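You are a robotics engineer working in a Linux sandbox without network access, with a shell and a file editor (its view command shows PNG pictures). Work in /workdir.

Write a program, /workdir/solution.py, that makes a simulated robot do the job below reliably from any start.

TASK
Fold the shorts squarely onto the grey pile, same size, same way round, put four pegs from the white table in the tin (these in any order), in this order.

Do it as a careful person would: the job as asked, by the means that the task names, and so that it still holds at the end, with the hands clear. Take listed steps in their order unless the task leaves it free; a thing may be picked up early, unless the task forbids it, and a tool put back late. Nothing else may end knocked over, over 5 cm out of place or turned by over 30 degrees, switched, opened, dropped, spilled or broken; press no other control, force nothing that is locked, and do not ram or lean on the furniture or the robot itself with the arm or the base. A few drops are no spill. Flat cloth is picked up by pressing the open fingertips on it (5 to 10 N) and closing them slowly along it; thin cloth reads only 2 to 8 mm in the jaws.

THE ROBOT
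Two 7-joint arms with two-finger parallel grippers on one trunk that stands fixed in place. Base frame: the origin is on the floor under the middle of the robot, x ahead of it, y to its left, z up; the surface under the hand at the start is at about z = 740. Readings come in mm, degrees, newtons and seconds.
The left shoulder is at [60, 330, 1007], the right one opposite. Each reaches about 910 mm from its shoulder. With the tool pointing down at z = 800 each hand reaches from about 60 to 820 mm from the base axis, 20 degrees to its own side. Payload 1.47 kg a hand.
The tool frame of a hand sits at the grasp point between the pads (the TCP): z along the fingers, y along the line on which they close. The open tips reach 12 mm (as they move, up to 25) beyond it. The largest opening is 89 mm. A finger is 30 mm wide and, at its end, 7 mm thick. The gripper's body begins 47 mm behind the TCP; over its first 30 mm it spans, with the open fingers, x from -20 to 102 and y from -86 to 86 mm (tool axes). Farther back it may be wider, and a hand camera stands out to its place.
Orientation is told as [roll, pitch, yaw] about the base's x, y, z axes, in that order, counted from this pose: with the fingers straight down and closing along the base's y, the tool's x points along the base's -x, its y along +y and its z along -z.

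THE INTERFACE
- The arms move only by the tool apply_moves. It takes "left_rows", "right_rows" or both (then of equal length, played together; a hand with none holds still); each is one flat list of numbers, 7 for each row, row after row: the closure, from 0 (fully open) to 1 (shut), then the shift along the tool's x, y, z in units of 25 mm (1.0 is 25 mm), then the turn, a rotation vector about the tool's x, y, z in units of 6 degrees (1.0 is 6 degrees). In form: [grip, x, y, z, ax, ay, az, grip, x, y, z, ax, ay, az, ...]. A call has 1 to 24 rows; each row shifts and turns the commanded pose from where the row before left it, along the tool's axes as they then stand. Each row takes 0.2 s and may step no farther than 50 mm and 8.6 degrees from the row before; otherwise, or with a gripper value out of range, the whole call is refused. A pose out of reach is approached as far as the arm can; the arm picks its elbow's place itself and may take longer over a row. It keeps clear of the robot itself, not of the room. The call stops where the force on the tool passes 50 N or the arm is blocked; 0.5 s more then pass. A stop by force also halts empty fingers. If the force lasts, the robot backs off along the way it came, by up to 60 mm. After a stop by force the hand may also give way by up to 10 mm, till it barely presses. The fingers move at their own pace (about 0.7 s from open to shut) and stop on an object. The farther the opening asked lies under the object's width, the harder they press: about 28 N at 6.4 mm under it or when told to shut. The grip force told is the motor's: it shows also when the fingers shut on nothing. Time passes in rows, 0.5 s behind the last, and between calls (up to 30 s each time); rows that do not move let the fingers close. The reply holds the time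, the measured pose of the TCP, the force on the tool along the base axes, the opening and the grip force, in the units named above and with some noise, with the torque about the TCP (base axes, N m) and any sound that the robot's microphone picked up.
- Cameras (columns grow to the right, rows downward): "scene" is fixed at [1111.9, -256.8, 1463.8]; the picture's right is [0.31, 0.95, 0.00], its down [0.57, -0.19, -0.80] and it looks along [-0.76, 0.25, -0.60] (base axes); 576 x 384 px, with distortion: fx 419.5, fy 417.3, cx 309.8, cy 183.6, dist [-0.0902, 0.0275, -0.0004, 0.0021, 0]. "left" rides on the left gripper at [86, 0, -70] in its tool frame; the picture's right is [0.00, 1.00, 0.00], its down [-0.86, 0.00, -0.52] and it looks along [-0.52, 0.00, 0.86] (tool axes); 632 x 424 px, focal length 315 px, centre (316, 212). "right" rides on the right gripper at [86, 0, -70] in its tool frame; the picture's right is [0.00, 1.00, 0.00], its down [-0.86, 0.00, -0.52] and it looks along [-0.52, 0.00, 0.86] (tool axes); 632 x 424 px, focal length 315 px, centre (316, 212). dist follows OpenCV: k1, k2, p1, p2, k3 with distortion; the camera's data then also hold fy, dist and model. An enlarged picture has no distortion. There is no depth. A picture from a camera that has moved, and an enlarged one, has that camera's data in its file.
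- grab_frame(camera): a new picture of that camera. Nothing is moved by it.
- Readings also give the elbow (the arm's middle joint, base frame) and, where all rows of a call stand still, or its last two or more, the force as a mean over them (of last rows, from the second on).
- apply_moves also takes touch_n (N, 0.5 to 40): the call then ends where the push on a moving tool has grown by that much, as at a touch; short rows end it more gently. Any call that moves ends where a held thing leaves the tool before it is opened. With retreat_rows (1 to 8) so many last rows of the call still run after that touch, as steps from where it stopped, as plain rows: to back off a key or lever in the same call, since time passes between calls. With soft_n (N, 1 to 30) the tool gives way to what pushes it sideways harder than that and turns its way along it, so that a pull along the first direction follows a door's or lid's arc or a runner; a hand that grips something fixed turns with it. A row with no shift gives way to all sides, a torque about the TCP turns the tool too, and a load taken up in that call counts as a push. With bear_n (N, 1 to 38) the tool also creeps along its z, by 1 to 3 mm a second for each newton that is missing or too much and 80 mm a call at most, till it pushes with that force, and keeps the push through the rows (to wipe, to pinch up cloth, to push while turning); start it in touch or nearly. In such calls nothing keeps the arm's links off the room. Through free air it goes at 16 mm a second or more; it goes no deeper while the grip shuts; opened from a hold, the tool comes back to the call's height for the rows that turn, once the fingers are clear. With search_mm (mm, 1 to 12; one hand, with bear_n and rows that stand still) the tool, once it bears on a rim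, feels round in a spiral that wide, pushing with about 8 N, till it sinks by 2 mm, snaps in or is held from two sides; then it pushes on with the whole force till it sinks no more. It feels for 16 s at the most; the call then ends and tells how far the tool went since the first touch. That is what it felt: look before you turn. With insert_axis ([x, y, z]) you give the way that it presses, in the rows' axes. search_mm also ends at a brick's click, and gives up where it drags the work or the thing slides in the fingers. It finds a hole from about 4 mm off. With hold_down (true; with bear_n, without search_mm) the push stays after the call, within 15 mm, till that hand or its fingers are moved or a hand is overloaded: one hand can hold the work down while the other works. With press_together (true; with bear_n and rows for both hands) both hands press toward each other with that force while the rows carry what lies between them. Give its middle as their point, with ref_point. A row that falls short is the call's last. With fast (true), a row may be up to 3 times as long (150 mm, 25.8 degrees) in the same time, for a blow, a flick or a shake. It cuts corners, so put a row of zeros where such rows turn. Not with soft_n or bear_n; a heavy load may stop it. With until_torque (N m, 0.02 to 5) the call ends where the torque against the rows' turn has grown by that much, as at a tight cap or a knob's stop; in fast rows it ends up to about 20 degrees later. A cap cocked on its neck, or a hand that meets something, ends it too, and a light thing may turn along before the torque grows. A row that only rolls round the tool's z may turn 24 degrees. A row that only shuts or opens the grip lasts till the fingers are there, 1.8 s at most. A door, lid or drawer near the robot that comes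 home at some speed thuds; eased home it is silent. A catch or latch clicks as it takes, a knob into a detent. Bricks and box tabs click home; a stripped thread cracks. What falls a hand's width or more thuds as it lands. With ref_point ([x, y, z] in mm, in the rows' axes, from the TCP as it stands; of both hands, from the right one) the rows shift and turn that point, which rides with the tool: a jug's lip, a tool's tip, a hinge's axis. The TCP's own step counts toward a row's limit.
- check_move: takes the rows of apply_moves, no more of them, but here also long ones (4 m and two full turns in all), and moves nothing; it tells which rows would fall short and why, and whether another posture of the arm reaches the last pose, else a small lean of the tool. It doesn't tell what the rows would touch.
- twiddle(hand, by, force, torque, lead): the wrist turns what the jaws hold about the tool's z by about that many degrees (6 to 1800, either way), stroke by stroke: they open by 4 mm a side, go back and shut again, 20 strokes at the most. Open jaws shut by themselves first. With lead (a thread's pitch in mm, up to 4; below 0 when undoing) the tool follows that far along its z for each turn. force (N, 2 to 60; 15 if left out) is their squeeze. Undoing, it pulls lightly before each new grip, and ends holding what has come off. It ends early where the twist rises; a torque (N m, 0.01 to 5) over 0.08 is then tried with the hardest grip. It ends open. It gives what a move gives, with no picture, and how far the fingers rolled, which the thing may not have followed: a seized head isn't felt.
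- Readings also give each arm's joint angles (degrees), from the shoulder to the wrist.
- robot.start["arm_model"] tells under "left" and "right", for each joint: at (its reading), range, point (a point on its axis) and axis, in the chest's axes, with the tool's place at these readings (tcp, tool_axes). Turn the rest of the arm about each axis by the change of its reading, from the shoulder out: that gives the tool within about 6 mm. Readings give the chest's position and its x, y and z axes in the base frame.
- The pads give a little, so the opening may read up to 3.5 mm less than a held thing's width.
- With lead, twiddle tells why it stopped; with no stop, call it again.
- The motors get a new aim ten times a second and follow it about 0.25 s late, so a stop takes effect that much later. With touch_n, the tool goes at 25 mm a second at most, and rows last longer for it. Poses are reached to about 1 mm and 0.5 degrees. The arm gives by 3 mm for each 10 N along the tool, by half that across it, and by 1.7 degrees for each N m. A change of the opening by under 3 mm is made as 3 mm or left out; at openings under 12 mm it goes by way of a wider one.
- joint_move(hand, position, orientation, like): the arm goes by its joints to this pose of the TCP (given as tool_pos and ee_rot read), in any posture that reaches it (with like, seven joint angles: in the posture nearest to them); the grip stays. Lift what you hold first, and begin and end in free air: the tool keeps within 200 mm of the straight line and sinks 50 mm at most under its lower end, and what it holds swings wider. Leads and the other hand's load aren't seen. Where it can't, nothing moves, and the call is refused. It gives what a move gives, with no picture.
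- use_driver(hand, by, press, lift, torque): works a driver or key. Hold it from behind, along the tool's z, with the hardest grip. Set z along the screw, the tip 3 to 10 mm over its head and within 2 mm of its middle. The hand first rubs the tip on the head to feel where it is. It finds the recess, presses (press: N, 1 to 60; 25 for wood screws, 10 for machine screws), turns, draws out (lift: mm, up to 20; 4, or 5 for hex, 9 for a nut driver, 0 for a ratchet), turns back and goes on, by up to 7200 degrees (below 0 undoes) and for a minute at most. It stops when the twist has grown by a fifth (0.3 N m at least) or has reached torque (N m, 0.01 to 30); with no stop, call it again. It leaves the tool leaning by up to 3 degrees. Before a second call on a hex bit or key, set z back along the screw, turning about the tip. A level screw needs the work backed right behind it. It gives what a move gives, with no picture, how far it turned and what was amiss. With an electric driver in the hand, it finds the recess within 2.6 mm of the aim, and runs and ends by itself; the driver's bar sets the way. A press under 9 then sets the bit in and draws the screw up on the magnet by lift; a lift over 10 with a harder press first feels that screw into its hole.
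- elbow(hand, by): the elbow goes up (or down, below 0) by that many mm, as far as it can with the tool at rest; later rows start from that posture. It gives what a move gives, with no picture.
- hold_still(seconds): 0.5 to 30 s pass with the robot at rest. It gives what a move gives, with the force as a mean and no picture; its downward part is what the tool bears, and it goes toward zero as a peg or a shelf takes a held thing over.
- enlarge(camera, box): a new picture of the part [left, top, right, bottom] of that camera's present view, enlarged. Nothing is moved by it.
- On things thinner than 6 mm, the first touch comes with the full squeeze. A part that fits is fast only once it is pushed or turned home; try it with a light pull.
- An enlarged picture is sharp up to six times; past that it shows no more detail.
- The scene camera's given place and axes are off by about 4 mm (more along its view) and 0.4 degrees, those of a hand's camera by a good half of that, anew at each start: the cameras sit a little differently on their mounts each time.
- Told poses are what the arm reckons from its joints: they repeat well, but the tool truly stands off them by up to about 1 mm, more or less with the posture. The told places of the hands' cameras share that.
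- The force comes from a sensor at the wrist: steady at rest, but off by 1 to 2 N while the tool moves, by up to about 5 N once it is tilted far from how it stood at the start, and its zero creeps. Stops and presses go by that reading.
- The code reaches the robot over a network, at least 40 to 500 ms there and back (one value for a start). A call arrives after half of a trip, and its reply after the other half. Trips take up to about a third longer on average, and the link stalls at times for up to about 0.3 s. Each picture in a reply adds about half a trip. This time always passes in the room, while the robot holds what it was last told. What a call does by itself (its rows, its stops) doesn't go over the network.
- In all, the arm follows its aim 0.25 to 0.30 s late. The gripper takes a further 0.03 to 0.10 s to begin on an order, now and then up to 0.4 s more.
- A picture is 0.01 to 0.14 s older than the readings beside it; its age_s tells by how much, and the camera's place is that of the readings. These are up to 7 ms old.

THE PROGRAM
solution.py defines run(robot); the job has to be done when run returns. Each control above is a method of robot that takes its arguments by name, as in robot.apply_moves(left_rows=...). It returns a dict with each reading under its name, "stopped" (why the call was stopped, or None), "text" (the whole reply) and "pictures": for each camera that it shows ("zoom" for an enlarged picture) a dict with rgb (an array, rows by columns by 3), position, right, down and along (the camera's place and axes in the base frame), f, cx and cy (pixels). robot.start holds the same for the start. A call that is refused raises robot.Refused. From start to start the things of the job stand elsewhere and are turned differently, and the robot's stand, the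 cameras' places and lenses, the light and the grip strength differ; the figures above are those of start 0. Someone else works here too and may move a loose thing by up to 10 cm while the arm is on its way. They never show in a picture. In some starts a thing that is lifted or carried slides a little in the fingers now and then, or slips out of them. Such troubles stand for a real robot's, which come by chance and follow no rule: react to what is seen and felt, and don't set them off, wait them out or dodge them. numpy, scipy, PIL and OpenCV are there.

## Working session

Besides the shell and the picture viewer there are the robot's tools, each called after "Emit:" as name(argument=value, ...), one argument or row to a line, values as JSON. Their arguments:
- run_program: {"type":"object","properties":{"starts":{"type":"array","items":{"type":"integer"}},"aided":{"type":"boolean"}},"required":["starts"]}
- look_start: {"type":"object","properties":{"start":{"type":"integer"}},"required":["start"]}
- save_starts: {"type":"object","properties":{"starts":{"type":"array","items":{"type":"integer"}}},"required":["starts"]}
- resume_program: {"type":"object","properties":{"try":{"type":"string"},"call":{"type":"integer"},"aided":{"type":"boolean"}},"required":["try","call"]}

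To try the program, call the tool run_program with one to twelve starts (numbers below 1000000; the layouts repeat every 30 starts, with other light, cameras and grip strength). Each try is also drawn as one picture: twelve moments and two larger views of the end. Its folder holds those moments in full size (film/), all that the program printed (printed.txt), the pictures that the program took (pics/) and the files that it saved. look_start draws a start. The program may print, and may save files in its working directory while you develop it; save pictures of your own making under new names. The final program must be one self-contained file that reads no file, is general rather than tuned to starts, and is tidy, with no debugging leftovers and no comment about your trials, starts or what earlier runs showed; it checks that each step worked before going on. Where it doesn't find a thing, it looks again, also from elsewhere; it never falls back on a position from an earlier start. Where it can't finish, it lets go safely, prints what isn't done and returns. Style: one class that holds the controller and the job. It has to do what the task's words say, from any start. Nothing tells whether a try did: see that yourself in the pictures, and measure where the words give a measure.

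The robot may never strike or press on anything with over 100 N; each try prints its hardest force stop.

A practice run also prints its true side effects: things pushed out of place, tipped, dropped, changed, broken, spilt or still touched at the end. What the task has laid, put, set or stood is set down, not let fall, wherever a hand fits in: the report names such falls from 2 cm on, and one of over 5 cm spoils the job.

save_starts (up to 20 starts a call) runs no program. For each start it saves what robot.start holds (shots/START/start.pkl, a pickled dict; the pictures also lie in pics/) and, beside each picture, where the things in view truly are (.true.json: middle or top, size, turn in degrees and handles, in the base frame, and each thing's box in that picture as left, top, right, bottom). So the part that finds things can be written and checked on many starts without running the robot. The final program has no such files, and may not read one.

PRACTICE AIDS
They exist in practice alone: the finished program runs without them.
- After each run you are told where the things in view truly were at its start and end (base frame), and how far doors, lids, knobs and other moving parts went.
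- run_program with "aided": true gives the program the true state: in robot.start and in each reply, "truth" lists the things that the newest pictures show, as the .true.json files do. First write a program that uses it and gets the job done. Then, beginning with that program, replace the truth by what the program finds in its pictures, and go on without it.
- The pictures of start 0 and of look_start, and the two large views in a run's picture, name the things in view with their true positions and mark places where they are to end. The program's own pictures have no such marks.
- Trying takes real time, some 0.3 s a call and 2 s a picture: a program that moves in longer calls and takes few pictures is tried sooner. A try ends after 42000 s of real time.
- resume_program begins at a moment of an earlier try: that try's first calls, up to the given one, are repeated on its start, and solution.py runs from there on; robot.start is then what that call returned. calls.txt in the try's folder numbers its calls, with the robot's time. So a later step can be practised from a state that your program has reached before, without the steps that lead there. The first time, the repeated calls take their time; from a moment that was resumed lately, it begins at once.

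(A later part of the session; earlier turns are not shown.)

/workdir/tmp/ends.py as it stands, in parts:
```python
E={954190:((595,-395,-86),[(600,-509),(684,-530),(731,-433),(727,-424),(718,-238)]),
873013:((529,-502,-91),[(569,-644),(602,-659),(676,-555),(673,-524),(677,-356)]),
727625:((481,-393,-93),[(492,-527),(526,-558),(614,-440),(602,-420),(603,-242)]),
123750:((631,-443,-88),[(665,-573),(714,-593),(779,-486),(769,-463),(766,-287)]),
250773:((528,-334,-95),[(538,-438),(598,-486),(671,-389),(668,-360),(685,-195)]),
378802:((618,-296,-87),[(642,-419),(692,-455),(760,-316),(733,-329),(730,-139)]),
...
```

```bash
cd /workdir && cat solution.py | sed -n 480,960p
```

```text
                break
            self.go(tipped(45, 25 * outward), tipped(-10, 25 * outward), carrying=True)
        if self.holds('left'):
            aside = at_height(home - self.tin['centre'], 0) + 30 * outward
            self.go(tipped(0, aside), {'left': (wall + aside + 6 * UP,)}, carrying=True)
            self.go({'left': (wall + aside - 3 * UP,)}, step=3, carrying=True, touch_n=3)
            self.go({'left': (None, None, 24.0)})
        self.go({hand: (self.tcp(hand) + 90 * UP,) for hand in HANDS})

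    def free_shorts(self):
        """A tin that stands on the edge of the cloth catches it and would be dragged along."""
        home = self.tin['centre'] if self.tin else None
        for _ in range(3):
            if not self.touches_tin():
                return
            self.draw_tin_off(home)
            self.survey()
        if self.touches_tin():
            raise RuntimeError('the shorts stay caught on the tin')

    # ---------------------------------------------------------------- first fold: left half onto right half

    def corner_grip(self, opening):
        """The right hand's grip on the left corner of the hem that keeps its wrist clear of the left arm."""
        yaw = self.shorts['yaw']
        joints = [SHOULDER['left'] - 267 * UP, SHOULDER['left'], np.array(self.state['left_elbow'], float),
                  self.tcp('left') - WRIST_BEHIND * self.axes('left')[:, 2]]
        left_arm = np.vstack([np.linspace(a, b, 20) for a, b in zip(joints, joints[1:])])
        choices = []
        for angle in range(45, 96, 10):
            inset = [np.interp(angle, [45, 75], [6, 0]), np.interp(angle, [45, 75], [-6, -22]), 0]
            middle = at_height(self.shorts['hem'][0], TABLE + 3) + turn('z', yaw) @ inset
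            middle -= (opening / 2 - 10) * heading(yaw + angle + 90)
            for lean in range(least_lean('right', middle, yaw + angle), 62, 4):
                tcp, axes = tip_pose(middle + 20 * UP, aim(yaw + angle, lean))
                room = np.linalg.norm(left_arm - (tcp - WRIST_BEHIND * axes[:, 2]), axis=1).min()
                choices.append((min(room, 190) - 0.3 * angle - 0.1 * lean - 2 * max(lean - 40, 0), angle, lean, middle))
        return max(choices, key=lambda choice: choice[0])[1:]

    def side_grip(self, opening):
        """The left hand's grip on the left edge, a little short of the waistband."""
        x, angle = self.shorts['length'] - 85, -20
        middle = place_in(self.shorts, x, self.edges(self.shorts, x)[1], TABLE + 3)
        middle -= (opening / 2 - 10) * heading(self.shorts['yaw'] + angle + 90)
        return angle, least_lean('left', middle, self.shorts['yaw'] + angle), middle

    def take_edge(self):
        """Pinches up the left edge; returns each hand's place on the shorts, its turn against them and its lean.

        A short lift tries the grips: jaws that then hold a mere tip of cloth pinch again, deeper.
        """
        yaw, opening = self.shorts['yaw'], {'left': 43.0, 'right': 33.0}
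        grips = {'left': self.side_grip(opening['left'])}
        angle, lean, middle = grips['left']
        self.travel('left', *tip_pose(middle + 85 * UP, aim(yaw + angle, lean)), elbow_out=45)
        grips['right'] = angle, lean, middle = self.corner_grip(opening['right'])
        self.travel('right', *tip_pose(middle + [30, -170, 70], aim(yaw + angle, max(lean, 25))), elbow_out=55)
        self.go({'right': (*tip_pose(middle + [15, -90, 40], aim(yaw + angle, max(lean, 25))), opening['right'])})
        loose, trial = HANDS, 42 * UP + 12 * heading(yaw - 90)
        for attempt in range(4):
            places = {hand: (middle - 5 * attempt * heading(yaw + angle + 90), aim(yaw + angle, lean),
                             opening[hand] + 10 * attempt)
                      for hand, (angle, lean, middle) in grips.items() if hand in loose}
            self.pinch(places, 7 + attempt, 8, True)
            held = {hand: to_frame(self.tip(hand), self.shorts['centre'], yaw) for hand in HANDS}
            self.go({**{hand: (self.tcp(hand) + trial,) for hand in HANDS}, 'rows': 3})
            loose = [hand for hand in HANDS if not self.holds(hand, 1.7 - 0.2 * attempt)]
            if not loose:
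                return {hand: (*held[hand], *grips[hand][:2]) for hand in HANDS}
            self.go({**{hand: (self.tcp(hand) - 0.9 * trial,) for hand in HANDS}, 'rows': 3},
                    {hand: (None, None, 24.0) for hand in loose})
        return None

    def fold_lengthwise(self):
        """Lays the left half on the right half and returns the middle of the result, or None if the cloth is lost.

        Where the left arm would be too short for the way down, the lifted shorts are first drawn toward it.
        A thick pleat in the left hand shortens the flap, so that hand then stops sooner.
        """
        grips, yaw = self.take_edge(), self.shorts['yaw']
        if grips is None:
            return None
        short, last_height = {'left': 18, 'right': 6}, {'left': 21, 'right': 28}
        extra_height, lag = {'left': 5, 'right': 22}, {'left': 0, 'right': 25}
        ahead, aside = to_frame(SHOULDER['left'], place_in(self.shorts, grips['left'][0], -grips['left'][1], 0), yaw)
        draw = max(aside - math.sqrt(max(885 ** 2 - ahead ** 2, 0)), 0)

        def flap(hand, phase, pull, mirrored):
            """Up to the fold line at phase 1, then straight down to the other side at phase 2."""
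            x, width, angle, lean = grips[hand]
            if phase <= 1:
                arc = phase * math.pi / 2
                y, z = width * math.cos(arc), width * (math.sin(arc) + 1 - math.cos(arc)) / 2
            else:
                y, z = (1 - phase) * (width - short[hand]), (2 - phase) * width + (phase - 1) * last_height[hand]
            z += np.interp(phase, [0.6, 0.9, 1.0, 1.25], [0, 1, 1, 0]) * extra_height[hand]
            y += np.interp(phase, [0.5, 1.0, 1.2, 1.7], [0, 1, 1, 0]) * lag[hand]
            y += pull * (draw + 0.3 * width * (phase < 0.65))
            if hand == 'left':
                outward_lean, last_lean, last_angle = lean * (1 - phase / 2), 0, -10
            else:
                outward_lean = np.interp(phase, [0, 0.6, 1.1, 1.8], [lean, 45, 40, 0])
                last_lean, last_angle = np.interp(phase, [1.4, 1.95], [0, mirrored * lean]), -angle
                x += np.interp(phase, [0.5, 1.7], [0, 10])
            spin = np.interp(phase, [0.8, 1.9], [0, last_angle - angle])
            axes = turn('z', yaw + angle) @ turn('y', -outward_lean) @ aim(spin, last_lean)
            return reachable(hand, place_in(self.shorts, x, y, TABLE + 2 + z), axes, near=200, far=635)

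        phases = [*np.linspace(0, 2, 27), 2]
        steps = [(phase, phase > 0.65) for phase in phases]
        if draw:
            steps[9:9] = [(phases[8], pull) for pull in np.linspace(0.1, 1, 10)]

        def path(mirrored=1):
            return [{hand: flap(hand, *step, mirrored) for hand in HANDS} for step in steps]

        lifted = self.go(*path()[3:-14], carrying=True)
        short['left'] += np.interp(self.gap('left'), [2.5, 3.2], [0, 21])
        if not (lifted and self.go(*path()[-14:], carrying=True)):
            reached = np.argmin([np.linalg.norm(key['left'][0] - self.tcp('left')) for key in path()])
            if steps[reached][0] < 1.45:
                self.go(*path()[reached::-1])
                return None
            self.go(*path(mirrored=0)[reached:])
        away = {'left': heading(yaw - 90), 'right': heading(yaw - 135)}
        self.go({hand: (None, None, 24.0) for hand in HANDS},
                *[{hand: self.shifted(hand, far * away[hand] + rise * UP) for hand in HANDS}
                  for far, rise in ((12, 0), (32, 6), (32, 130))], step=20)
        return place_in(self.shorts, 240, draw - 150, 0)

    def fold_in_half(self):
        """Folds the shorts leg on leg, checks the result and returns the box round it."""
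        for _ in range(3):
            self.survey()
            self.free_shorts()
            middle = self.fold_lengthwise()
            if middle is None:
                self.let_go()
                continue
            half = self.measure_for_pile(middle)
            if np.all(np.abs(half['size'] - HALF_SIZE) < 60):
                return self.measure_for_pile(middle) if self.nudge_pile(half) else half
        raise RuntimeError('the shorts could not be folded leg on leg')

    # ---------------------------------------------------------------- second fold: across, onto the pile

    def measure_for_pile(self, middle):
        """Finds the half-folded shorts and the pile to their right; returns the shorts' box."""
        spots = {'left': middle, 'right': place_in(self.shorts, 270, -470, 0)}
        for height in (340, 380, 420):
            for hand in ('right', 'left'):
                self.travel(hand, *self.look_pose(hand, spots[hand], -90, height)[:2], elbow_out=20)
            self.go({hand: (None, None, OPEN) for hand in HANDS})
            views = [self.look(hand) for hand in HANDS]
            outline = self.cloth_outline(views, TABLE + 10)
            self.pile = self.find_pile(views[1], spots['right'], self.shorts['yaw'], 130) or self.pile
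            if outline is not None and self.pile:
                return box_around(outline, (self.shorts['yaw'] + square_yaw(outline, self.shorts['yaw'])) / 2)
            rough = self.find_pile(self.look('scene'), spots['right'], self.shorts['yaw'], 300)
            spots['right'] = rough['centre'] if rough else spots['right'] + [40, -30, 0]
        raise RuntimeError('the grey pile was not found')

    def pile_distance(self):
        """From the left shoulder to the corner of the pile where that hand will end."""
        return np.linalg.norm(place_in(self.pile, *self.pile['size'] * [-0.5, 0.5], PILE_TOP) - SHOULDER['left'])

    def nudge_pile(self, half):
        """Pushes a pile that lies at the very end of the left arm's reach up to 32 mm toward that arm."""
        way = min(self.pile_distance() - 880, box_distance(self.pile, half['outline']).min() - 10, 32)
        if way < 10:
            return False

        def pushed(by, rise=0.0):
            point = place_in(self.pile, -12, by - 169, TABLE - 4 + rise)
            return {'right': (*reachable('right', point, aim(self.pile['yaw'] - 95)), OPEN)}

        self.go(pushed(-15, 100), pushed(-15, 40))
        if self.go(pushed(-15), step=5, touch_n=5):
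            self.go(pushed(way), step=5, touch_n=15)
        back = 15 * heading(self.pile['yaw'] - 90)
        self.go(*[{'right': self.shifted('right', back + rise * UP)} for rise in (0, 110)])
        return True

    def take_crease(self, half, drop, opening):
        """Pinches all layers with both hands, this far from the waistband; returns the left grip's place across."""
        x = half['size'][0] / 2 - drop
        straight = np.median([self.edges(half, x + further)[1] for further in (30, 60, 90, 120)])
        right = self.edges(half, x)[0] + 34
        inset = np.interp(self.pile_distance(), [860, 900], [25, 2])
        across = {'left': max(straight - inset, right + 200), 'right': right}
        azimuth = half['yaw'] - 90
        spots = {hand: place_in(half, x, across[hand], TABLE + 6) for hand in HANDS}
        grips = {hand: (spot, aim(azimuth, least_lean(hand, spot, azimuth)), opening) for hand, spot in spots.items()}
        for attempt in range(3):
            self.pinch(grips, 9 + 2 * attempt, 10, False)
            if all(self.holds(hand, 6.5) for hand in HANDS):
                return across['left']
            self.go({hand: (None, None, opening) for hand in HANDS})
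        raise RuntimeError('the half-folded shorts could not be pinched up')

    def follow_pile(self):
        """Notes if the pile has moved; from its right, where the camera now is, its side makes it seem nearer."""
        seen = self.find_pile(self.look('right'), self.pile['centre'], self.pile['yaw'], 110)
        if seen:
            seen['centre'] = place_in(seen, -2, 6, 0)[:2]
            if np.linalg.norm(seen['centre'] - self.pile['centre']) > 9 or abs(seen['yaw'] - self.pile['yaw']) > 2.5:
                self.pile = seen

    def fold_onto_pile(self, half):
        """Lifts the shorts by their crease, so that both ends hang down, and lays them on the pile waistband up."""
        opening = 78.0
        drop, pleat = self.pile['size'][0] - 9, opening / 2 - 5
        hang = drop - pleat
        across = self.take_crease(half, drop, opening)
        tips = {hand: self.tip(hand) for hand in HANDS}
        span = np.linalg.norm(tips['left'] - tips['right']) + 4
        clear = 40 * heading(half['yaw'] + 90)
        lifts = [{hand: reachable(hand, tips[hand] + clear + rise * UP, aim(half['yaw'] - 90)) for hand in HANDS}
                 for rise in (25, hang + 75)]
        if not self.go(*lifts, step=30, carrying=True):
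            raise RuntimeError('the shorts slipped from the fingers')

        def laying(left_to_lay, rise, shift, least_slant=0.0):
            """Both hands while so much cloth still hangs; the crease slants where the left arm is short."""
            frame = turn('z', self.pile['yaw'])
            x = pleat + 5 - self.pile['size'][0] / 2 + left_to_lay + shift
            foot = place_in(self.pile, x, across - 8, PILE_TOP + 1)
            for slant in np.arange(least_slant, np.interp(left_to_lay, [0, 90], [1, 36])):
                sine, cosine = math.sin(math.radians(slant)), math.cos(math.radians(slant))
                line = frame @ [-sine, cosine, 0]
                left = foot + left_to_lay * (sine * line + cosine * UP) + rise * UP
                if np.linalg.norm((left - SHOULDER['left'])[:2]) < 860:
                    break
            left -= (left - SHOULDER['left']) * max(1 - FULL_REACH / np.linalg.norm(left - SHOULDER['left']), 0)
            axes = aim(self.pile['yaw'] + slant - 90, slant)
            return {'left': reachable('left', left, axes, far=635),
                    'right': reachable('right', left + span * (sine * UP - cosine * line), axes, far=625)}, slant

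        self.go({**laying(hang, 35, -110)[0], 'rows': 12}, carrying=True)
        self.follow_pile()
        lead = 0.6 * laying(hang, 30, 0)[1] - 10      # cloth hanging from a slanted crease touches down short
        over, slant = laying(hang, 30, lead)
        keys = [laying(rest, np.interp(rest, [0, 40, hang], [22, 5, 0]), lead * rest / hang,
                       slant * (rest / hang) ** 1.5)[0] for rest in np.linspace(hang, 0, 15)]
        if not (self.go({**over, 'rows': 6}, {'rows': 4}, carrying=True) and self.go(*keys, carrying=True)):
            raise RuntimeError('laying the shorts on the pile was interrupted')
        self.release_crease()

    def release_crease(self):
        """Lets go, drawing the fingers out backward, and pats down what the pinch has left standing."""
        back, axes = -heading(self.pile['yaw']), aim(self.pile['yaw'] - 90)
        tips = {hand: self.tip(hand) for hand in HANDS}

        def above(far, height):
            return {hand: (*reachable(hand, at_height(tip + far * back, PILE_TOP + height), axes, 190, 640), 10.0)
                    for hand, tip in tips.items()}

        self.go({**{hand: (self.tcp(hand) + 8 * back, None, 32.0) for hand in HANDS}, 'rows': 2},
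                *[{hand: self.shifted(hand, far * back + rise * UP) for hand in HANDS}
                  for far, rise in ((12, 16), (30, 40), (30, 80))], step=10)
        for far, height in ((10, 16), (25, 10)):
            self.go(above(far, 70), above(far, height + 15), step=25)
            self.go(above(far, height), step=5, touch_n=8)
            self.go(above(far, 70), step=15)

    def misfit(self):
        """How far the shorts reach past the pile's near, right, far and left edge; infinite if they aren't seen."""
        for height in (350, 420):
            self.go({'left': (*reachable('left', place_in(self.shorts, 150, 100, TABLE + 220), aim(-45)), OPEN),
                     'right': self.look_pose('right', self.pile['centre'], -90, height)})
            outline = self.cloth_outline([self.look('right')], PILE_TOP + 10)
            if outline is not None:
                local = to_frame(outline, self.pile['centre'], self.pile['yaw'])
                return np.concatenate([-local.min(axis=0), local.max(axis=0)]) - np.tile(self.pile['size'] / 2, 2)
        return np.full(4, np.inf)

    def check_fold(self):
        worst = np.abs(self.misfit()).max()
        if worst > 70:
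            raise RuntimeError('the shorts did not come to lie on the pile')
        if worst > 25:
            print(f'Not done neatly: an edge of the shorts lies {worst:.0f} mm from that of the pile.')

    # ---------------------------------------------------------------- pegs

    def loose_pegs(self, view):
        self.tin = self.find_tin(view) or self.tin
        return [peg for peg in self.find_pegs(view) if not self.tin or box_distance(self.tin, peg['centre']) > 0]

    def park(self, hand):
        side = 1 if hand == 'left' else -1
        if side * self.tcp(hand)[1] < 400 or self.tcp(hand)[2] < TABLE + 200:
            self.travel(hand, *reachable(hand, [400, side * 520, TABLE + 290], aim(side * 30, 15)))

    def grip_azimuth(self, hand, point, yaw):
        """Of the two ways along this yaw, the one that points away from the shoulder."""
        bearing = azimuth_of(point[:2] - SHOULDER[hand][:2])
        return bearing + wrap(yaw - bearing, 180)

    def peg_grip(self, hand, peg, azimuth=None):
        """The least awkward grip on a peg, and how awkward it is: leaning sideways, a finger tends to ride over it."""
        if azimuth is None:
            azimuth = self.grip_azimuth(hand, peg['centre'], peg['yaw'])
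        tilt = sum(14 * side for side in (1, -1)
                   if box_distance(self.pile, peg['centre'] + side * 60 * heading(azimuth + 90)[:2]) < 15)
        misses = sum(who == hand and np.linalg.norm(where - peg['centre']) < 40 for who, where in self.misses)
        choices = []
        for lean in (0, 15, 30):
            tcp, axes = reachable(hand, at_height(peg['centre'], TABLE + 6), aim(azimuth, lean) @ turn('x', tilt), 185)
            room = np.linalg.norm((tcp - WRIST_BEHIND * axes[:, 2] - SHOULDER[OTHER[hand]])[:2])
            awkward = np.degrees(np.arcsin(np.abs(axes[2, :2]))) @ [0.4, 1] + max(215 - room, 0) / 2 + 15 * misses
            choices.append((awkward + max(stretch(hand, tcp, axes) - 630, 0), tcp, axes))
        return min(choices, key=lambda choice: choice[0])

    def hover(self, hand, pose, opening):
        """Goes to a pose; close to its own shoulder the arm gets there only with the elbow turned out."""
        if np.linalg.norm(pose[0] - self.tcp(hand)) > 130 or (pose[1] * self.axes(hand)).sum() < 2:
            self.swing(hand, *pose, elbow_out=np.interp(stretch(hand, *pose), [150, 230, 300], [80, 50, 0]))
        self.go({hand: (*pose, opening)})

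    def close_in(self, hand, peg):
        """Hovers close above a peg, following it if it has been moved, and returns where it is now."""
        found = True
        for looks_left in (3, 2, 1, 0):
            axes = self.peg_grip(hand, peg)[2] @ turn('y', 0 if found else 12)
            above = at_height(peg['centre'], TABLE + (130 if found else 300))
            self.hover(hand, reachable(hand, above, axes, near=200), 60.0)
            nearest = min(self.loose_pegs(self.look(hand)), default=None,
                          key=lambda other: np.linalg.norm(other['centre'] - peg['centre']))
            if found and nearest and np.linalg.norm(nearest['centre'] - peg['centre']) < 40:
                if nearest['whole'] or not looks_left:
                    return nearest
            found, peg = nearest is not None, nearest or peg
        return None

    def grip_peg(self, hand, peg):
        """Grips a peg across its middle and lifts it."""
        facing = azimuth_of(self.axes(hand)[:, 1]) + 90
        _, tcp, axes = self.peg_grip(hand, peg, facing + wrap(peg['yaw'] - facing, 180))
        back, slope = -axes[:, 2], np.abs(axes[2, :2]).sum()
        if not self.go({hand: (tcp + 70 * back, axes, 36.0)}, {hand: (tcp + 22 * back,)}):
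            self.go({hand: self.shifted(hand, 80 * UP)})
            return
        self.go({hand: (tcp + 20 * slope * back,)}, step=5, touch_n=6)
        if np.linalg.norm(self.tcp(hand) - tcp) < 7 + 20 * slope:
            self.go({hand: (tcp + 10 * slope * back, None, 0.0), 'rows': 3})
        if self.gap(hand) > 30:
            self.go({hand: (None, None, 42.0)})
        self.go({hand: (tcp + 50 * back,)}, {hand: (tcp + 50 * back + 80 * UP,)}, carrying=True)

    def lay_flat(self, hand, peg):
        """A peg that looks much too short stands on its end: a light push at its top lays it down."""
        inward = azimuth_of(place_in(self.shorts, 240, 0, 0)[:2] - peg['centre'])
        push = heading(inward + wrap(peg['yaw'] - inward, 180))
        tcp, axes = reachable(hand, at_height(peg['centre'], TABLE + 56) - 55 * push, self.axes(hand), near=185)
        self.go({hand: (tcp + 70 * UP, axes, 12.0)})
        if self.go({hand: (tcp,)}, step=5, touch_n=5):
            self.go({hand: (tcp + 85 * push,)}, step=5, touch_n=5)
        self.go({hand: self.shifted(hand, 75 * UP)})

    def pick_peg(self, hand, peg):
        """Tries for a peg once more if it was moved or missed, and notes where a hand has failed."""
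        for _ in range(2):
            seen = self.close_in(hand, peg)
            if seen and seen['size'][0] < 55:
                self.lay_flat(hand, seen)
                seen = self.close_in(hand, seen)
            if seen is None:
                break
            self.grip_peg(hand, seen)
            if self.holds(hand, 8):
                return True
            peg = seen
        self.misses.append((hand, peg['centre']))
        return False

    def set_down(self, hand, spot, yaw, clearance):
        """Lowers the held peg onto the spot until it touches, and lets go; False if it never got there."""
        tcp, axes = reachable(hand, spot + 6 * UP, aim(self.grip_azimuth(hand, spot, yaw)), near=185)
        if not self.go({hand: (tcp + (clearance + 45) * UP, axes)}, {hand: (tcp + clearance * UP,)}, carrying=True):
            return False
        for depth, step in ((6, 5), (-6, 2)):
            if not self.go({hand: (tcp + depth * UP,)}, step=step, carrying=True, touch_n=4):
                break
        landed = self.tcp(hand)[2] - tcp[2] < PEG_HEIGHT + 4
        if landed:
            self.go({hand: (None, None, self.gap(hand) + 12)})
        self.go({hand: (at_height(self.tcp(hand), tcp[2] + 120),)})
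        return landed

    def lay_aside(self, hand):
        """Lays the held peg on a free spot in the middle of the table, and looks for it if it is lost on the way."""
        across = -0.6 * self.shorts['centre'][1]
        others = [thing['centre'] for thing in self.pegs + [self.tin] if thing]
        spots = [place_in(self.shorts, x, across + y, TABLE) for y in (0, 70) for x in (110, 210, 310)]
        spot = max(spots, key=lambda s: min([95] + [np.linalg.norm(s[:2] - other) for other in others]))
        self.travel(hand, *reachable(hand, spot + 110 * UP, aim(self.grip_azimuth(hand, spot, 0))))
        if self.holds(hand, 8) and self.set_down(hand, spot, 0, 14):
            self.pegs.append({'centre': spot[:2], 'yaw': 0.0})
        else:
            self.let_go()
            self.scan(hand, [(160, across - 60)])

    def put_in_tin(self):
        """Lays the held peg in the tin: two side by side on its floor, the next two across them."""
        layer, side = divmod(self.in_tin % PEG_COUNT, 2)
        for offset in (19, 12):
            self.locate_tin(90 * layer)
            if not self.holds('left', 8):
                return
            yaw = wrap(self.tin['yaw'], 90) + 90 * layer
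            spot = at_height(self.tin['centre'], TABLE + TIN_FLOOR + layer * PEG_HEIGHT)
            spot += (1 - 2 * side) * offset * heading(yaw + 90)
            if self.set_down('left', spot, yaw, TABLE + TIN_HEIGHT + 6 - spot[2]):
                self.in_tin += 1
                return

    def scan(self, hand, spots):
        """Notes the pegs that the hand sees lying loose round some spots on the table."""
        for x, y in spots:
            spot = place_in(self.shorts, x, y, 0)
            azimuth = azimuth_of(spot - SHOULDER[hand]) + (45 if hand == 'left' else 0)
            self.travel(hand, *self.look_pose(hand, spot, azimuth, 330)[:2])
            self.go({hand: (None, None, OPEN)})
            self.pegs += [peg for peg in self.loose_pegs(self.look(hand))
                          if all(np.linalg.norm(peg['centre'] - other['centre']) > 30 for other in self.pegs)]

    def hand_for(self, peg):
        return 'right' if self.peg_grip('right', peg)[0] + 4 < self.peg_grip('left', peg)[0] else 'left'

    def gather_pegs(self):
        """The left hand fills the tin; the right hand first passes over the pegs that suit it better."""
        for attempt in range(5):
            self.pegs = []
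            self.scan('left', [(220, 300), (480, 150)][:2 if attempt else 1])
            self.park('left')
            self.scan('right', [(120, -420), (150, -130), (480, -330)][:3 if attempt else 1])
            for peg in [peg for peg in self.pegs if self.hand_for(peg) == 'right']:
                if self.pick_peg('right', peg):
                    self.pegs = [other for other in self.pegs if other is not peg]
                    self.lay_aside('right')
            self.park('right')
            for peg in [peg for peg in self.pegs if self.hand_for(peg) == 'left']:
                if self.pick_peg('left', peg):
                    self.put_in_tin()
                if self.holds('left', 8):
                    self.lay_aside('left')
            self.locate_tin()
            if self.in_tin >= PEG_COUNT and not self.loose_pegs(self.look('left')):
                return
        raise RuntimeError(f'only {self.in_tin} of {PEG_COUNT} pegs were put in the tin')

    # ---------------------------------------------------------------- the job

    def let_go(self):
        """Lowers whatever a hand still holds until it touches, opens, and lifts both hands clear."""
        holding = list(filter(self.holds, HANDS))
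        if holding:
            self.go({hand: self.shifted(hand, (TABLE + 10 - self.tip(hand)[2]) * UP) for hand in holding},
                    step=6, touch_n=5)
            self.go({hand: (None, None, 34.0) for hand in holding})
        self.go({hand: self.shifted(hand, max(TABLE + 150 - self.tip(hand)[2], 0) * UP) for hand in HANDS})

    def run(self):
        left_to_do = ['fold the shorts onto the pile', 'put the pegs in the tin']
        try:
            self.fold_onto_pile(self.fold_in_half())
            self.check_fold()
            left_to_do.pop(0)
            self.gather_pegs()
        except (RuntimeError, self.robot.Refused) as trouble:
            print(f'Not done: {" and ".join(left_to_do)}; {trouble}.')
            self.let_go()


def run(robot):
    Job(robot).run()
```

Emit:
run_program(
  starts=[731440,524199,417982,672900,164595,911950,671722,906293,162194,872689,383929,14183],
)

```text
start 731440: the program ran to its end; ended at 298 s after 139 calls; force stops 0; side effects: none; picture: runs/065_start731440/film.png
truly, at the start (base frame, mm): blue shorts middle [513.0, 70.0, 742.0], its own corners (two of the hem, then the upper outer ends) [[275.0, 388.0, 745.0], [275.0, -248.0, 745.0], [755.0, -129.0, 746.0], [754.0, 265.0, 750.0]], the middle of its top edge [755.0, 70.0, 742.0], 100% lying open; peg middle [316.0, -458.0, 748.0], turned 126.0 degrees; peg tin top [510.0, 427.0, 744.0], turned -90.0 degrees; peg middle [262.0, -359.0, 748.0], turned -106.0 degrees; peg middle [352.0, 464.0, 748.0], turned -90.0 degrees; peg middle [681.0, 422.0, 748.0], turned 162.0 degrees; tin middle [510.0, 427.0, 763.0], turned -90.0 degrees
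truly, at the end (base frame, mm): blue shorts middle [574.0, -384.0, 781.0], its own corners (two of the hem, then the upper outer ends) [[632.0, -549.0, 772.0], [684.0, -536.0, 766.0], [729.0, -428.0, 776.0], [731.0, -414.0, 795.0]], the middle of its top edge [704.0, -232.0, 781.0], 31% lying open; peg middle [530.0, 453.0, 768.0], turned -90.0 degrees; peg tin top [511.0, 452.0, 744.0], turned -90.0 degrees; peg middle [511.0, 472.0, 752.0], turned 179.0 degrees; peg middle [513.0, 434.0, 752.0], turned -180.0 degrees; peg middle [490.0, 456.0, 768.0], turned 91.0 degrees; tin middle [511.0, 452.0, 762.0], turned -90.0 degrees; folded grey shorts middle [595.0, -396.0, 764.0], turned -86.0 degrees; folded grey shorts middle [600.0, -389.0, 748.0], turned -88.0 degrees
truly, parts that move: kitchen scale tare button slides from 0 (shut) to 2 (open) mm: -0 at the start, -0 to -0 on the way, -0 at the end

start 524199: the program ran to its end; ended at 293 s after 142 calls; force stops 0; side effects: none; picture: runs/065_start524199/film.png
truly, at the start (base frame, mm): blue shorts middle [463.0, 20.0, 742.0], its own corners (two of the hem, then the upper outer ends) [[225.0, 338.0, 745.0], [225.0, -298.0, 745.0], [705.0, -178.0, 746.0], [704.0, 215.0, 750.0]], the middle of its top edge [705.0, 20.0, 742.0], 100% lying open; peg middle [307.0, 365.0, 748.0], turned 8.0 degrees; peg tin top [460.0, 377.0, 744.0], turned -90.0 degrees; peg middle [270.0, -313.0, 748.0], turned 3.0 degrees; peg middle [242.0, -418.0, 748.0], turned -178.0 degrees; peg middle [297.0, 442.0, 748.0], turned -34.0 degrees; tin middle [460.0, 377.0, 763.0], turned -90.0 degrees
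truly, at the end (base frame, mm): blue shorts middle [450.0, -446.0, 782.0], its own corners (two of the hem, then the upper outer ends) [[445.0, -575.0, 773.0], [540.0, -606.0, 775.0], [606.0, -452.0, 774.0], [607.0, -491.0, 788.0]], the middle of its top edge [584.0, -296.0, 793.0], 31% lying open; peg middle [480.0, 400.0, 768.0], turned -91.0 degrees; peg tin top [461.0, 403.0, 744.0], turned -90.0 degrees; peg middle [461.0, 421.0, 752.0], turned 0.0 degrees; peg middle [460.0, 384.0, 752.0], turned 0.0 degrees; peg middle [441.0, 401.0, 768.0], turned 90.0 degrees; tin middle [461.0, 403.0, 762.0], turned -90.0 degrees; folded grey shorts middle [479.0, -458.0, 764.0], turned -89.0 degrees; folded grey shorts middle [484.0, -452.0, 748.0], turned -92.0 degrees

start 417982: the program ran to its end; ended at 245 s after 125 calls; force stops 0; side effects: none; picture: runs/065_start417982/film.png
truly, at the start (base frame, mm): blue shorts middle [563.0, 170.0, 742.0], its own corners (two of the hem, then the upper outer ends) [[325.0, 488.0, 745.0], [325.0, -148.0, 745.0], [805.0, -29.0, 746.0], [804.0, 365.0, 750.0]], the middle of its top edge [805.0, 170.0, 742.0], 100% lying open; peg middle [386.0, 533.0, 748.0], turned -57.0 degrees; peg tin top [560.0, 527.0, 744.0], turned -90.0 degrees; peg middle [350.0, -189.0, 748.0], turned -11.0 degrees; peg middle [325.0, 580.0, 748.0], turned 84.0 degrees; peg middle [391.0, -308.0, 748.0], turned 152.0 degrees; tin middle [560.0, 527.0, 763.0], turned -90.0 degrees; folded grey shorts middle [618.0, -296.0, 764.0], turned -87.0 degrees; folded grey shorts middle [624.0, -289.0, 748.0], turned -90.0 degrees
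truly, at the end (base frame, mm): blue shorts middle [603.0, -282.0, 782.0], its own corners (two of the hem, then the upper outer ends) [[629.0, -424.0, 773.0], [706.0, -443.0, 757.0], [766.0, -319.0, 778.0], [752.0, -301.0, 803.0]], the middle of its top edge [733.0, -126.0, 777.0], 32% lying open; peg middle [561.0, 574.0, 752.0], turned 0.0 degrees; peg tin top [561.0, 555.0, 744.0], turned -90.0 degrees; peg middle [560.0, 535.0, 752.0], turned 1.0 degrees; peg middle [540.0, 552.0, 768.0], turned 90.0 degrees; peg middle [578.0, 556.0, 768.0], turned -90.0 degrees; tin middle [561.0, 555.0, 762.0], turned -90.0 degrees; folded grey shorts middle [618.0, -296.0, 764.0], turned -87.0 degrees; folded grey shorts middle [624.0, -289.0, 748.0], turned -90.0 degrees
truly, parts that move: kettle switch turns from 0 (shut) to 14 (open) degrees: -0 at the start, -0 to -0 on the way, -0 at the end

start 672900: the program ran to its end; ended at 241 s after 139 calls; force stops 0; side effects: none; picture: runs/065_start672900/film.png
truly, at the start (base frame, mm): blue shorts middle [563.0, 20.0, 742.0], its own corners (two of the hem, then the upper outer ends) [[325.0, 338.0, 745.0], [325.0, -297.0, 745.0], [805.0, -178.0, 746.0], [804.0, 215.0, 750.0]], the middle of its top edge [805.0, 20.0, 742.0], 100% lying open; peg middle [298.0, -219.0, 748.0], turned -94.0 degrees; peg tin top [560.0, 377.0, 744.0], turned -90.0 degrees; peg middle [404.0, 363.0, 748.0], turned 18.0 degrees; peg middle [357.0, -441.0, 748.0], turned -148.0 degrees; peg middle [393.0, 434.0, 748.0], turned -116.0 degrees; tin middle [560.0, 377.0, 763.0], turned -90.0 degrees
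truly, at the end (base frame, mm): blue shorts middle [618.0, -421.0, 782.0], its own corners (two of the hem, then the upper outer ends) [[685.0, -568.0, 773.0], [718.0, -588.0, 752.0], [766.0, -464.0, 775.0], [766.0, -440.0, 797.0]], the middle of its top edge [735.0, -271.0, 769.0], 31% lying open; peg middle [576.0, 407.0, 768.0], turned -90.0 degrees; peg tin top [560.0, 407.0, 744.0], turned -90.0 degrees; peg middle [562.0, 428.0, 752.0], turned 0.0 degrees; peg middle [559.0, 389.0, 752.0], turned 180.0 degrees; peg middle [538.0, 408.0, 768.0], turned 90.0 degrees; tin middle [560.0, 407.0, 762.0], turned -90.0 degrees; folded grey shorts middle [631.0, -443.0, 764.0], turned -88.0 degrees; folded grey shorts middle [637.0, -437.0, 748.0], turned -91.0 degrees

start 164595: the program ran to its end; ended at 243 s after 138 calls; force stops 0; side effects: none; picture: runs/065_start164595/film.png
truly, at the start (base frame, mm): blue shorts middle [513.0, 120.0, 742.0], its own corners (two of the hem, then the upper outer ends) [[276.0, 438.0, 744.0], [276.0, -198.0, 744.0], [755.0, -79.0, 745.0], [754.0, 315.0, 750.0]], the middle of its top edge [755.0, 120.0, 742.0], 100% lying open; peg middle [321.0, -248.0, 748.0], turned 4.0 degrees; peg tin top [510.0, 477.0, 744.0], turned -90.0 degrees; peg middle [342.0, 531.0, 748.0], turned -149.0 degrees; peg middle [244.0, 526.0, 748.0], turned 80.0 degrees; peg middle [315.0, -364.0, 748.0], turned -125.0 degrees; tin middle [510.0, 477.0, 763.0], turned -90.0 degrees; folded grey shorts middle [533.0, -350.0, 765.0], turned -91.0 degrees; folded grey shorts middle [538.0, -344.0, 749.0], turned -94.0 degrees
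truly, at the end (base frame, mm): blue shorts middle [517.0, -342.0, 782.0], its own corners (two of the hem, then the upper outer ends) [[558.0, -481.0, 774.0], [592.0, -511.0, 772.0], [675.0, -382.0, 775.0], [639.0, -418.0, 800.0]], the middle of its top edge [664.0, -225.0, 796.0], 31% lying open; peg middle [535.0, 509.0, 768.0], turned -90.0 degrees; peg tin top [512.0, 510.0, 744.0], turned -90.0 degrees; peg middle [513.0, 528.0, 752.0], turned 0.0 degrees; peg middle [511.0, 490.0, 752.0], turned -180.0 degrees; peg middle [496.0, 509.0, 768.0], turned 89.0 degrees; tin middle [512.0, 510.0, 762.0], turned -90.0 degrees; folded grey shorts middle [533.0, -350.0, 764.0], turned -91.0 degrees; folded grey shorts middle [538.0, -344.0, 748.0], turned -94.0 degrees

start 911950: the program ran to its end; ended at 242 s after 138 calls; force stops 0; side effects: none; picture: runs/065_start911950/film.png
truly, at the start (base frame, mm): blue shorts middle [513.0, 70.0, 742.0], its own corners (two of the hem, then the upper outer ends) [[275.0, 388.0, 745.0], [275.0, -248.0, 745.0], [755.0, -129.0, 746.0], [754.0, 265.0, 750.0]], the middle of its top edge [755.0, 70.0, 742.0], 100% lying open; peg middle [316.0, -458.0, 748.0], turned 126.0 degrees; peg tin top [510.0, 427.0, 744.0], turned -90.0 degrees; peg middle [262.0, -359.0, 748.0], turned -106.0 degrees; peg middle [352.0, 464.0, 748.0], turned -90.0 degrees; peg middle [681.0, 422.0, 748.0], turned 162.0 degrees; tin middle [510.0, 427.0, 763.0], turned -90.0 degrees
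truly, at the end (base frame, mm): blue shorts middle [581.0, -381.0, 781.0], its own corners (two of the hem, then the upper outer ends) [[660.0, -550.0, 771.0], [689.0, -524.0, 779.0], [735.0, -406.0, 774.0], [719.0, -445.0, 786.0]], the middle of its top edge [711.0, -250.0, 799.0], 32% lying open; peg middle [535.0, 458.0, 768.0], turned -90.0 degrees; peg tin top [513.0, 457.0, 744.0], turned -90.0 degrees; peg middle [512.0, 472.0, 752.0], turned -180.0 degrees; peg middle [515.0, 436.0, 752.0], turned -180.0 degrees; peg middle [496.0, 462.0, 768.0], turned 91.0 degrees; tin middle [513.0, 457.0, 762.0], turned -90.0 degrees; folded grey shorts middle [595.0, -396.0, 764.0], turned -86.0 degrees; folded grey shorts middle [600.0, -389.0, 748.0], turned -88.0 degrees

start 671722: the program ran to its end; ended at 251 s after 132 calls; force stops 0; side effects: none; picture: runs/065_start671722/film.png
truly, at the start (base frame, mm): blue shorts middle [563.0, 170.0, 742.0], its own corners (two of the hem, then the upper outer ends) [[325.0, 488.0, 744.0], [325.0, -148.0, 745.0], [805.0, -29.0, 746.0], [804.0, 365.0, 750.0]], the middle of its top edge [805.0, 170.0, 742.0], 100% lying open; peg middle [386.0, 533.0, 748.0], turned -57.0 degrees; peg tin top [560.0, 527.0, 744.0], turned -90.0 degrees; peg middle [350.0, -189.0, 748.0], turned -11.0 degrees; peg middle [325.0, 580.0, 748.0], turned 84.0 degrees; peg middle [392.0, -308.0, 748.0], turned 152.0 degrees
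truly, at the end (base frame, mm): blue shorts middle [604.0, -286.0, 784.0], its own corners (two of the hem, then the upper outer ends) [[656.0, -415.0, 773.0], [701.0, -449.0, 759.0], [760.0, -329.0, 776.0], [756.0, -316.0, 796.0]], the middle of its top edge [736.0, -133.0, 781.0], 30% lying open; peg middle [560.0, 577.0, 752.0], turned 0.0 degrees; peg tin top [560.0, 558.0, 744.0], turned -90.0 degrees; peg middle [560.0, 538.0, 752.0], turned 0.0 degrees; peg middle [540.0, 559.0, 768.0], turned 89.0 degrees; peg middle [579.0, 557.0, 768.0], turned -90.0 degrees; tin middle [560.0, 558.0, 762.0], turned -90.0 degrees; folded grey shorts middle [618.0, -296.0, 764.0], turned -87.0 degrees; folded grey shorts middle [624.0, -289.0, 748.0], turned -90.0 degrees

start 906293: the program ran to its end; ended at 292 s after 170 calls; force stops 0; side effects: none; picture: runs/065_start906293/film.png
truly, at the start (base frame, mm): blue shorts middle [513.0, -30.0, 742.0], its own corners (two of the hem, then the upper outer ends) [[275.0, 288.0, 744.0], [276.0, -348.0, 744.0], [755.0, -229.0, 745.0], [754.0, 166.0, 750.0]], the middle of its top edge [755.0, -30.0, 742.0], 100% lying open; peg middle [313.0, -373.0, 748.0], turned -11.0 degrees; peg tin top [510.0, 327.0, 744.0], turned -90.0 degrees; peg middle [670.0, 290.0, 748.0], turned -60.0 degrees; peg middle [256.0, 232.0, 748.0], turned 89.0 degrees; peg middle [330.0, -449.0, 748.0], turned -158.0 degrees; tin middle [510.0, 327.0, 763.0], turned -90.0 degrees; folded grey shorts middle [537.0, -493.0, 765.0], turned -88.0 degrees
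truly, at the end (base frame, mm): blue shorts middle [527.0, -474.0, 782.0], its own corners (two of the hem, then the upper outer ends) [[588.0, -617.0, 773.0], [620.0, -635.0, 751.0], [675.0, -522.0, 774.0], [674.0, -500.0, 796.0]], the middle of its top edge [649.0, -327.0, 773.0], 31% lying open; peg middle [514.0, 338.0, 752.0], turned 0.0 degrees; peg tin top [512.0, 358.0, 744.0], turned -90.0 degrees; peg middle [494.0, 360.0, 768.0], turned 90.0 degrees; peg middle [533.0, 358.0, 768.0], turned -90.0 degrees; peg middle [514.0, 375.0, 752.0], turned 0.0 degrees; tin middle [512.0, 358.0, 762.0], turned -90.0 degrees; folded grey shorts middle [537.0, -493.0, 764.0], turned -88.0 degrees; folded grey shorts middle [542.0, -486.0, 748.0], turned -90.0 degrees

start 162194: the program ran to its end; ended at 350 s after 175 calls; force stops 0; side effects: none; picture: runs/065_start162194/film.png
truly, at the start (base frame, mm): blue shorts middle [463.0, 70.0, 742.0], its own corners (two of the hem, then the upper outer ends) [[225.0, 388.0, 745.0], [225.0, -248.0, 745.0], [705.0, -128.0, 746.0], [704.0, 265.0, 750.0]], the middle of its top edge [705.0, 70.0, 742.0], 100% lying open; peg middle [247.0, -280.0, 748.0], turned -13.0 degrees; peg tin top [460.0, 427.0, 744.0], turned -90.0 degrees; peg middle [211.0, 457.0, 748.0], turned 98.0 degrees; peg middle [239.0, -461.0, 748.0], turned 45.0 degrees; peg middle [293.0, 405.0, 748.0], turned -178.0 degrees; tin middle [460.0, 427.0, 763.0], turned -90.0 degrees; folded grey shorts middle [477.0, -402.0, 764.0], turned -88.0 degrees; folded grey shorts middle [482.0, -395.0, 748.0], turned -91.0 degrees
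truly, at the end (base frame, mm): blue shorts middle [425.0, -381.0, 782.0], its own corners (two of the hem, then the upper outer ends) [[448.0, -405.0, 773.0], [495.0, -574.0, 758.0], [568.0, -478.0, 778.0], [578.0, -425.0, 800.0]], the middle of its top edge [585.0, -281.0, 774.0], 33% lying open; peg middle [445.0, 458.0, 768.0], turned 90.0 degrees; peg tin top [463.0, 456.0, 744.0], turned -90.0 degrees; peg middle [462.0, 474.0, 752.0], turned 2.0 degrees; peg middle [462.0, 435.0, 752.0], turned -180.0 degrees; peg middle [482.0, 456.0, 768.0], turned 90.0 degrees; tin middle [463.0, 456.0, 762.0], turned -90.0 degrees; folded grey shorts middle [477.0, -402.0, 764.0], turned -88.0 degrees; folded grey shorts middle [482.0, -395.0, 748.0], turned -91.0 degrees
truly, parts that move: kitchen scale tare button slides from 0 (shut) to 2 (open) mm: -0 at the start, -0 to -0 on the way, -0 at the end; kettle lid turns from 0 (shut) to 82 (open) degrees: -0 at the start, -0 to -0 on the way, -0 at the end
Not done neatly: an edge of the shorts lies 40 mm from that of the pile.

start 872689: the program ran to its end; ended at 280 s after 150 calls; force stops 0; side effects: none; picture: runs/065_start872689/film.png
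truly, at the start (base frame, mm): blue shorts middle [563.0, 20.0, 742.0], its own corners (two of the hem, then the upper outer ends) [[326.0, 338.0, 744.0], [325.0, -298.0, 745.0], [805.0, -179.0, 746.0], [804.0, 215.0, 750.0]], the middle of its top edge [805.0, 20.0, 742.0], 100% lying open; peg middle [378.0, 407.0, 748.0], turned -92.0 degrees; peg tin top [560.0, 377.0, 744.0], turned -90.0 degrees; peg middle [438.0, 407.0, 748.0], turned 89.0 degrees; peg middle [376.0, -333.0, 748.0], turned -16.0 degrees; peg middle [358.0, -417.0, 748.0], turned 150.0 degrees; tin middle [560.0, 377.0, 763.0], turned -90.0 degrees
truly, at the end (base frame, mm): blue shorts middle [584.0, -433.0, 781.0], its own corners (two of the hem, then the upper outer ends) [[635.0, -591.0, 777.0], [681.0, -602.0, 754.0], [737.0, -489.0, 774.0], [741.0, -452.0, 795.0]], the middle of its top edge [720.0, -290.0, 774.0], 32% lying open; peg middle [540.0, 406.0, 768.0], turned -90.0 degrees; peg tin top [560.0, 404.0, 744.0], turned -90.0 degrees; peg middle [578.0, 405.0, 768.0], turned 90.0 degrees; peg middle [562.0, 425.0, 752.0], turned 180.0 degrees; peg middle [561.0, 387.0, 752.0], turned 0.0 degrees; tin middle [560.0, 404.0, 762.0], turned -90.0 degrees; folded grey shorts middle [594.0, -449.0, 764.0], turned -86.0 degrees; folded grey shorts middle [599.0, -443.0, 748.0], turned -89.0 degrees

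start 383929: the program ran to its end; ended at 251 s after 150 calls; force stops 0; side effects: none; picture: runs/065_start383929/film.png
truly, at the start (base frame, mm): blue shorts middle [563.0, 20.0, 742.0], its own corners (two of the hem, then the upper outer ends) [[326.0, 338.0, 744.0], [325.0, -298.0, 745.0], [805.0, -179.0, 746.0], [804.0, 215.0, 750.0]], the middle of its top edge [805.0, 20.0, 742.0], 100% lying open; peg middle [378.0, 407.0, 748.0], turned -92.0 degrees; peg tin top [560.0, 377.0, 744.0], turned -90.0 degrees; peg middle [438.0, 407.0, 748.0], turned 89.0 degrees; peg middle [376.0, -333.0, 748.0], turned -16.0 degrees; peg middle [358.0, -417.0, 748.0], turned 150.0 degrees; tin middle [560.0, 377.0, 763.0], turned -90.0 degrees; folded grey shorts middle [594.0, -449.0, 764.0], turned -86.0 degrees; folded grey shorts middle [599.0, -443.0, 748.0], turned -89.0 degrees
truly, at the end (base frame, mm): blue shorts middle [585.0, -434.0, 781.0], its own corners (two of the hem, then the upper outer ends) [[631.0, -589.0, 774.0], [668.0, -616.0, 761.0], [744.0, -484.0, 774.0], [737.0, -456.0, 800.0]], the middle of its top edge [722.0, -286.0, 776.0], 33% lying open; peg middle [546.0, 408.0, 768.0], turned -90.0 degrees; peg tin top [563.0, 407.0, 744.0], turned -90.0 degrees; peg middle [584.0, 411.0, 768.0], turned 90.0 degrees; peg middle [561.0, 426.0, 752.0], turned -180.0 degrees; peg middle [562.0, 387.0, 752.0], turned 0.0 degrees; tin middle [563.0, 407.0, 762.0], turned -90.0 degrees; folded grey shorts middle [594.0, -449.0, 764.0], turned -86.0 degrees; folded grey shorts middle [599.0, -443.0, 748.0], turned -89.0 degrees

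start 14183: the program ran to its end; ended at 299 s after 171 calls; force stops 0; side effects: none; picture: runs/065_start14183/film.png
truly, at the start (base frame, mm): blue shorts middle [513.0, -30.0, 742.0], its own corners (two of the hem, then the upper outer ends) [[275.0, 288.0, 744.0], [276.0, -348.0, 744.0], [755.0, -229.0, 745.0], [754.0, 166.0, 750.0]], the middle of its top edge [755.0, -30.0, 742.0], 100% lying open; peg middle [313.0, -373.0, 748.0], turned -11.0 degrees; peg tin top [510.0, 327.0, 744.0], turned -90.0 degrees; peg middle [670.0, 290.0, 748.0], turned -60.0 degrees; peg middle [256.0, 232.0, 748.0], turned 89.0 degrees; peg middle [330.0, -449.0, 748.0], turned -158.0 degrees; tin middle [510.0, 327.0, 763.0], turned -90.0 degrees; folded grey shorts middle [537.0, -493.0, 765.0], turned -88.0 degrees; folded grey shorts middle [542.0, -486.0, 749.0], turned -90.0 degrees
truly, at the end (base frame, mm): blue shorts middle [520.0, -478.0, 781.0], its own corners (two of the hem, then the upper outer ends) [[573.0, -639.0, 773.0], [611.0, -657.0, 765.0], [681.0, -525.0, 775.0], [675.0, -494.0, 798.0]], the middle of its top edge [654.0, -327.0, 775.0], 33% lying open; peg middle [513.0, 334.0, 752.0], turned -179.0 degrees; peg tin top [513.0, 357.0, 744.0], turned -89.0 degrees; peg middle [499.0, 359.0, 769.0], turned 91.0 degrees; peg middle [536.0, 357.0, 768.0], turned -89.0 degrees; peg middle [512.0, 372.0, 752.0], turned 0.0 degrees; tin middle [513.0, 357.0, 762.0], turned -89.0 degrees; folded grey shorts middle [537.0, -493.0, 764.0], turned -88.0 degrees; folded grey shorts middle [542.0, -486.0, 748.0], turned -90.0 degrees
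truly, parts that move: kitchen scale tare button slides from 0 (shut) to 2 (open) mm: -0 at the start, -0 to -0 on the way, -0 at the end
```

```bash
cd /workdir && ls runs | grep '^065' ; cat >> tmp/ends.py <<'EOF'
E.update({731440:((595,-396,-86),[(632,-549),(684,-536),(729,-428),(731,-414),(704,-232)]),
524199:((479,-458,-89),[(445,-575),(540,-606),(606,-452),(607,-491),(584,-296)]),
417982:((618,-296,-87),[(629,-424),(706,-443),(766,-319),(752,-301),(733,-126)]),
672900:((631,-443,-88),[(685,-568),(718,-588),(766,-464),(766,-440),(735,-271)]),
164595:((533,-350,-91),[(558,-481),(592,-511),(675,-382),(639,-418),(664,-225)]),
911950:((595,-396,-86),[(660,-550),(689,-524),(735,-406),(719,-445),(711,-250)]),
671722:((618,-296,-87),[(656,-415),(701,-449),(760,-329),(756,-316),(736,-133)]),
906293:((537,-493,-88),[(588,-617),(620,-635),(675,-522),(674,-500),(649,-327)]),
162194:((477,-402,-88),[(448,-405),(495,-574),(568,-478),(578,-425),(585,-281)]),
872689:((594,-449,-86),[(635,-591),(681,-602),(737,-489),(741,-452),(720,-290)]),
383929:((594,-449,-86),[(631,-589),(668,-616),(744,-484),(737,-456),(722,-286)]),
14183:((537,-493,-88),[(573,-639),(611,-657),(681,-525),(675,-494),(654,-327)])})
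EOF
python tmp/u.py 065
```

```text
065_start14183
065_start162194
065_start164595
065_start383929
065_start417982
065_start524199
065_start671722
065_start672900
065_start731440
065_start872689
065_start906293
065_start911950
14183   L23 outline n,r,f,l [ 6  5 -5  9] size [ 1. 14.] true corners r,f,l [8 4 3] [[31, -147], [68, -166], [143, -37], [138, -6], [123, 162]]
162194  L14 outline n,r,f,l [ 36   9 -20  10] size [16. 20.] true corners r,f,l [ 14 -27 -41] [[-29, -2], [12, -173], [88, -79], [100, -27], [112, 117]]
164595  L15 outline n,r,f,l [  2   0  -2 -13] size [  0. -13.] true corners r,f,l [  1   4 -31] [[27, -131], [62, -160], [143, -30], [107, -66], [129, 127]]
383929  L19 outline n,r,f,l [-8  5 10  4] size [1. 9.] true corners r,f,l [13  8 -5] [[27, -142], [62, -172], [147, -45], [142, -17], [139, 154]]
417982  L22 outline n,r,f,l [ 3 -8  4 12] size [7. 4.] true corners r,f,l [-7  8  5] [[4, -128], [80, -151], [147, -31], [134, -12], [124, 164]]
524199  L9  outline n,r,f,l [ 16 -10 -11  11] size [5. 1.] true corners r,f,l [ -9 -12   2] [[-36, -116], [58, -149], [127, 4], [127, -35], [108, 160]]
671722  L22 outline n,r,f,l [5 1 2 0] size [7. 0.] true corners r,f,l [-1  1 -2] [[32, -121], [75, -157], [140, -40], [137, -27], [126, 157]]
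672900  L0  outline n,r,f,l [-6 -9  0 17] size [-6.  8.] true corners r,f,l [-11  -4  10] [[50, -127], [82, -148], [134, -26], [135, -2], [110, 168]]
731440  L10 outline n,r,f,l [ 7 -7 -2  2] size [ 6. -5.] true corners r,f,l [-3 -5 -3] [[26, -155], [79, -146], [131, -41], [134, -27], [120, 156]]
872689  L19 outline n,r,f,l [-3 -2  9  6] size [6. 4.] true corners r,f,l [ 0  7 -9] [[31, -145], [76, -159], [140, -50], [146, -13], [137, 150]]
906293  L23 outline n,r,f,l [-5 -6  4  7] size [-1.  2.] true corners r,f,l [-14  -2   3] [[47, -126], [78, -145], [137, -34], [137, -12], [118, 162]]
911950  L10 outline n,r,f,l [ 0  0 -2 -3] size [-2. -3.] true corners r,f,l [  0   0 -21] [[54, -158], [85, -134], [139, -20], [120, -58], [126, 138]]
```

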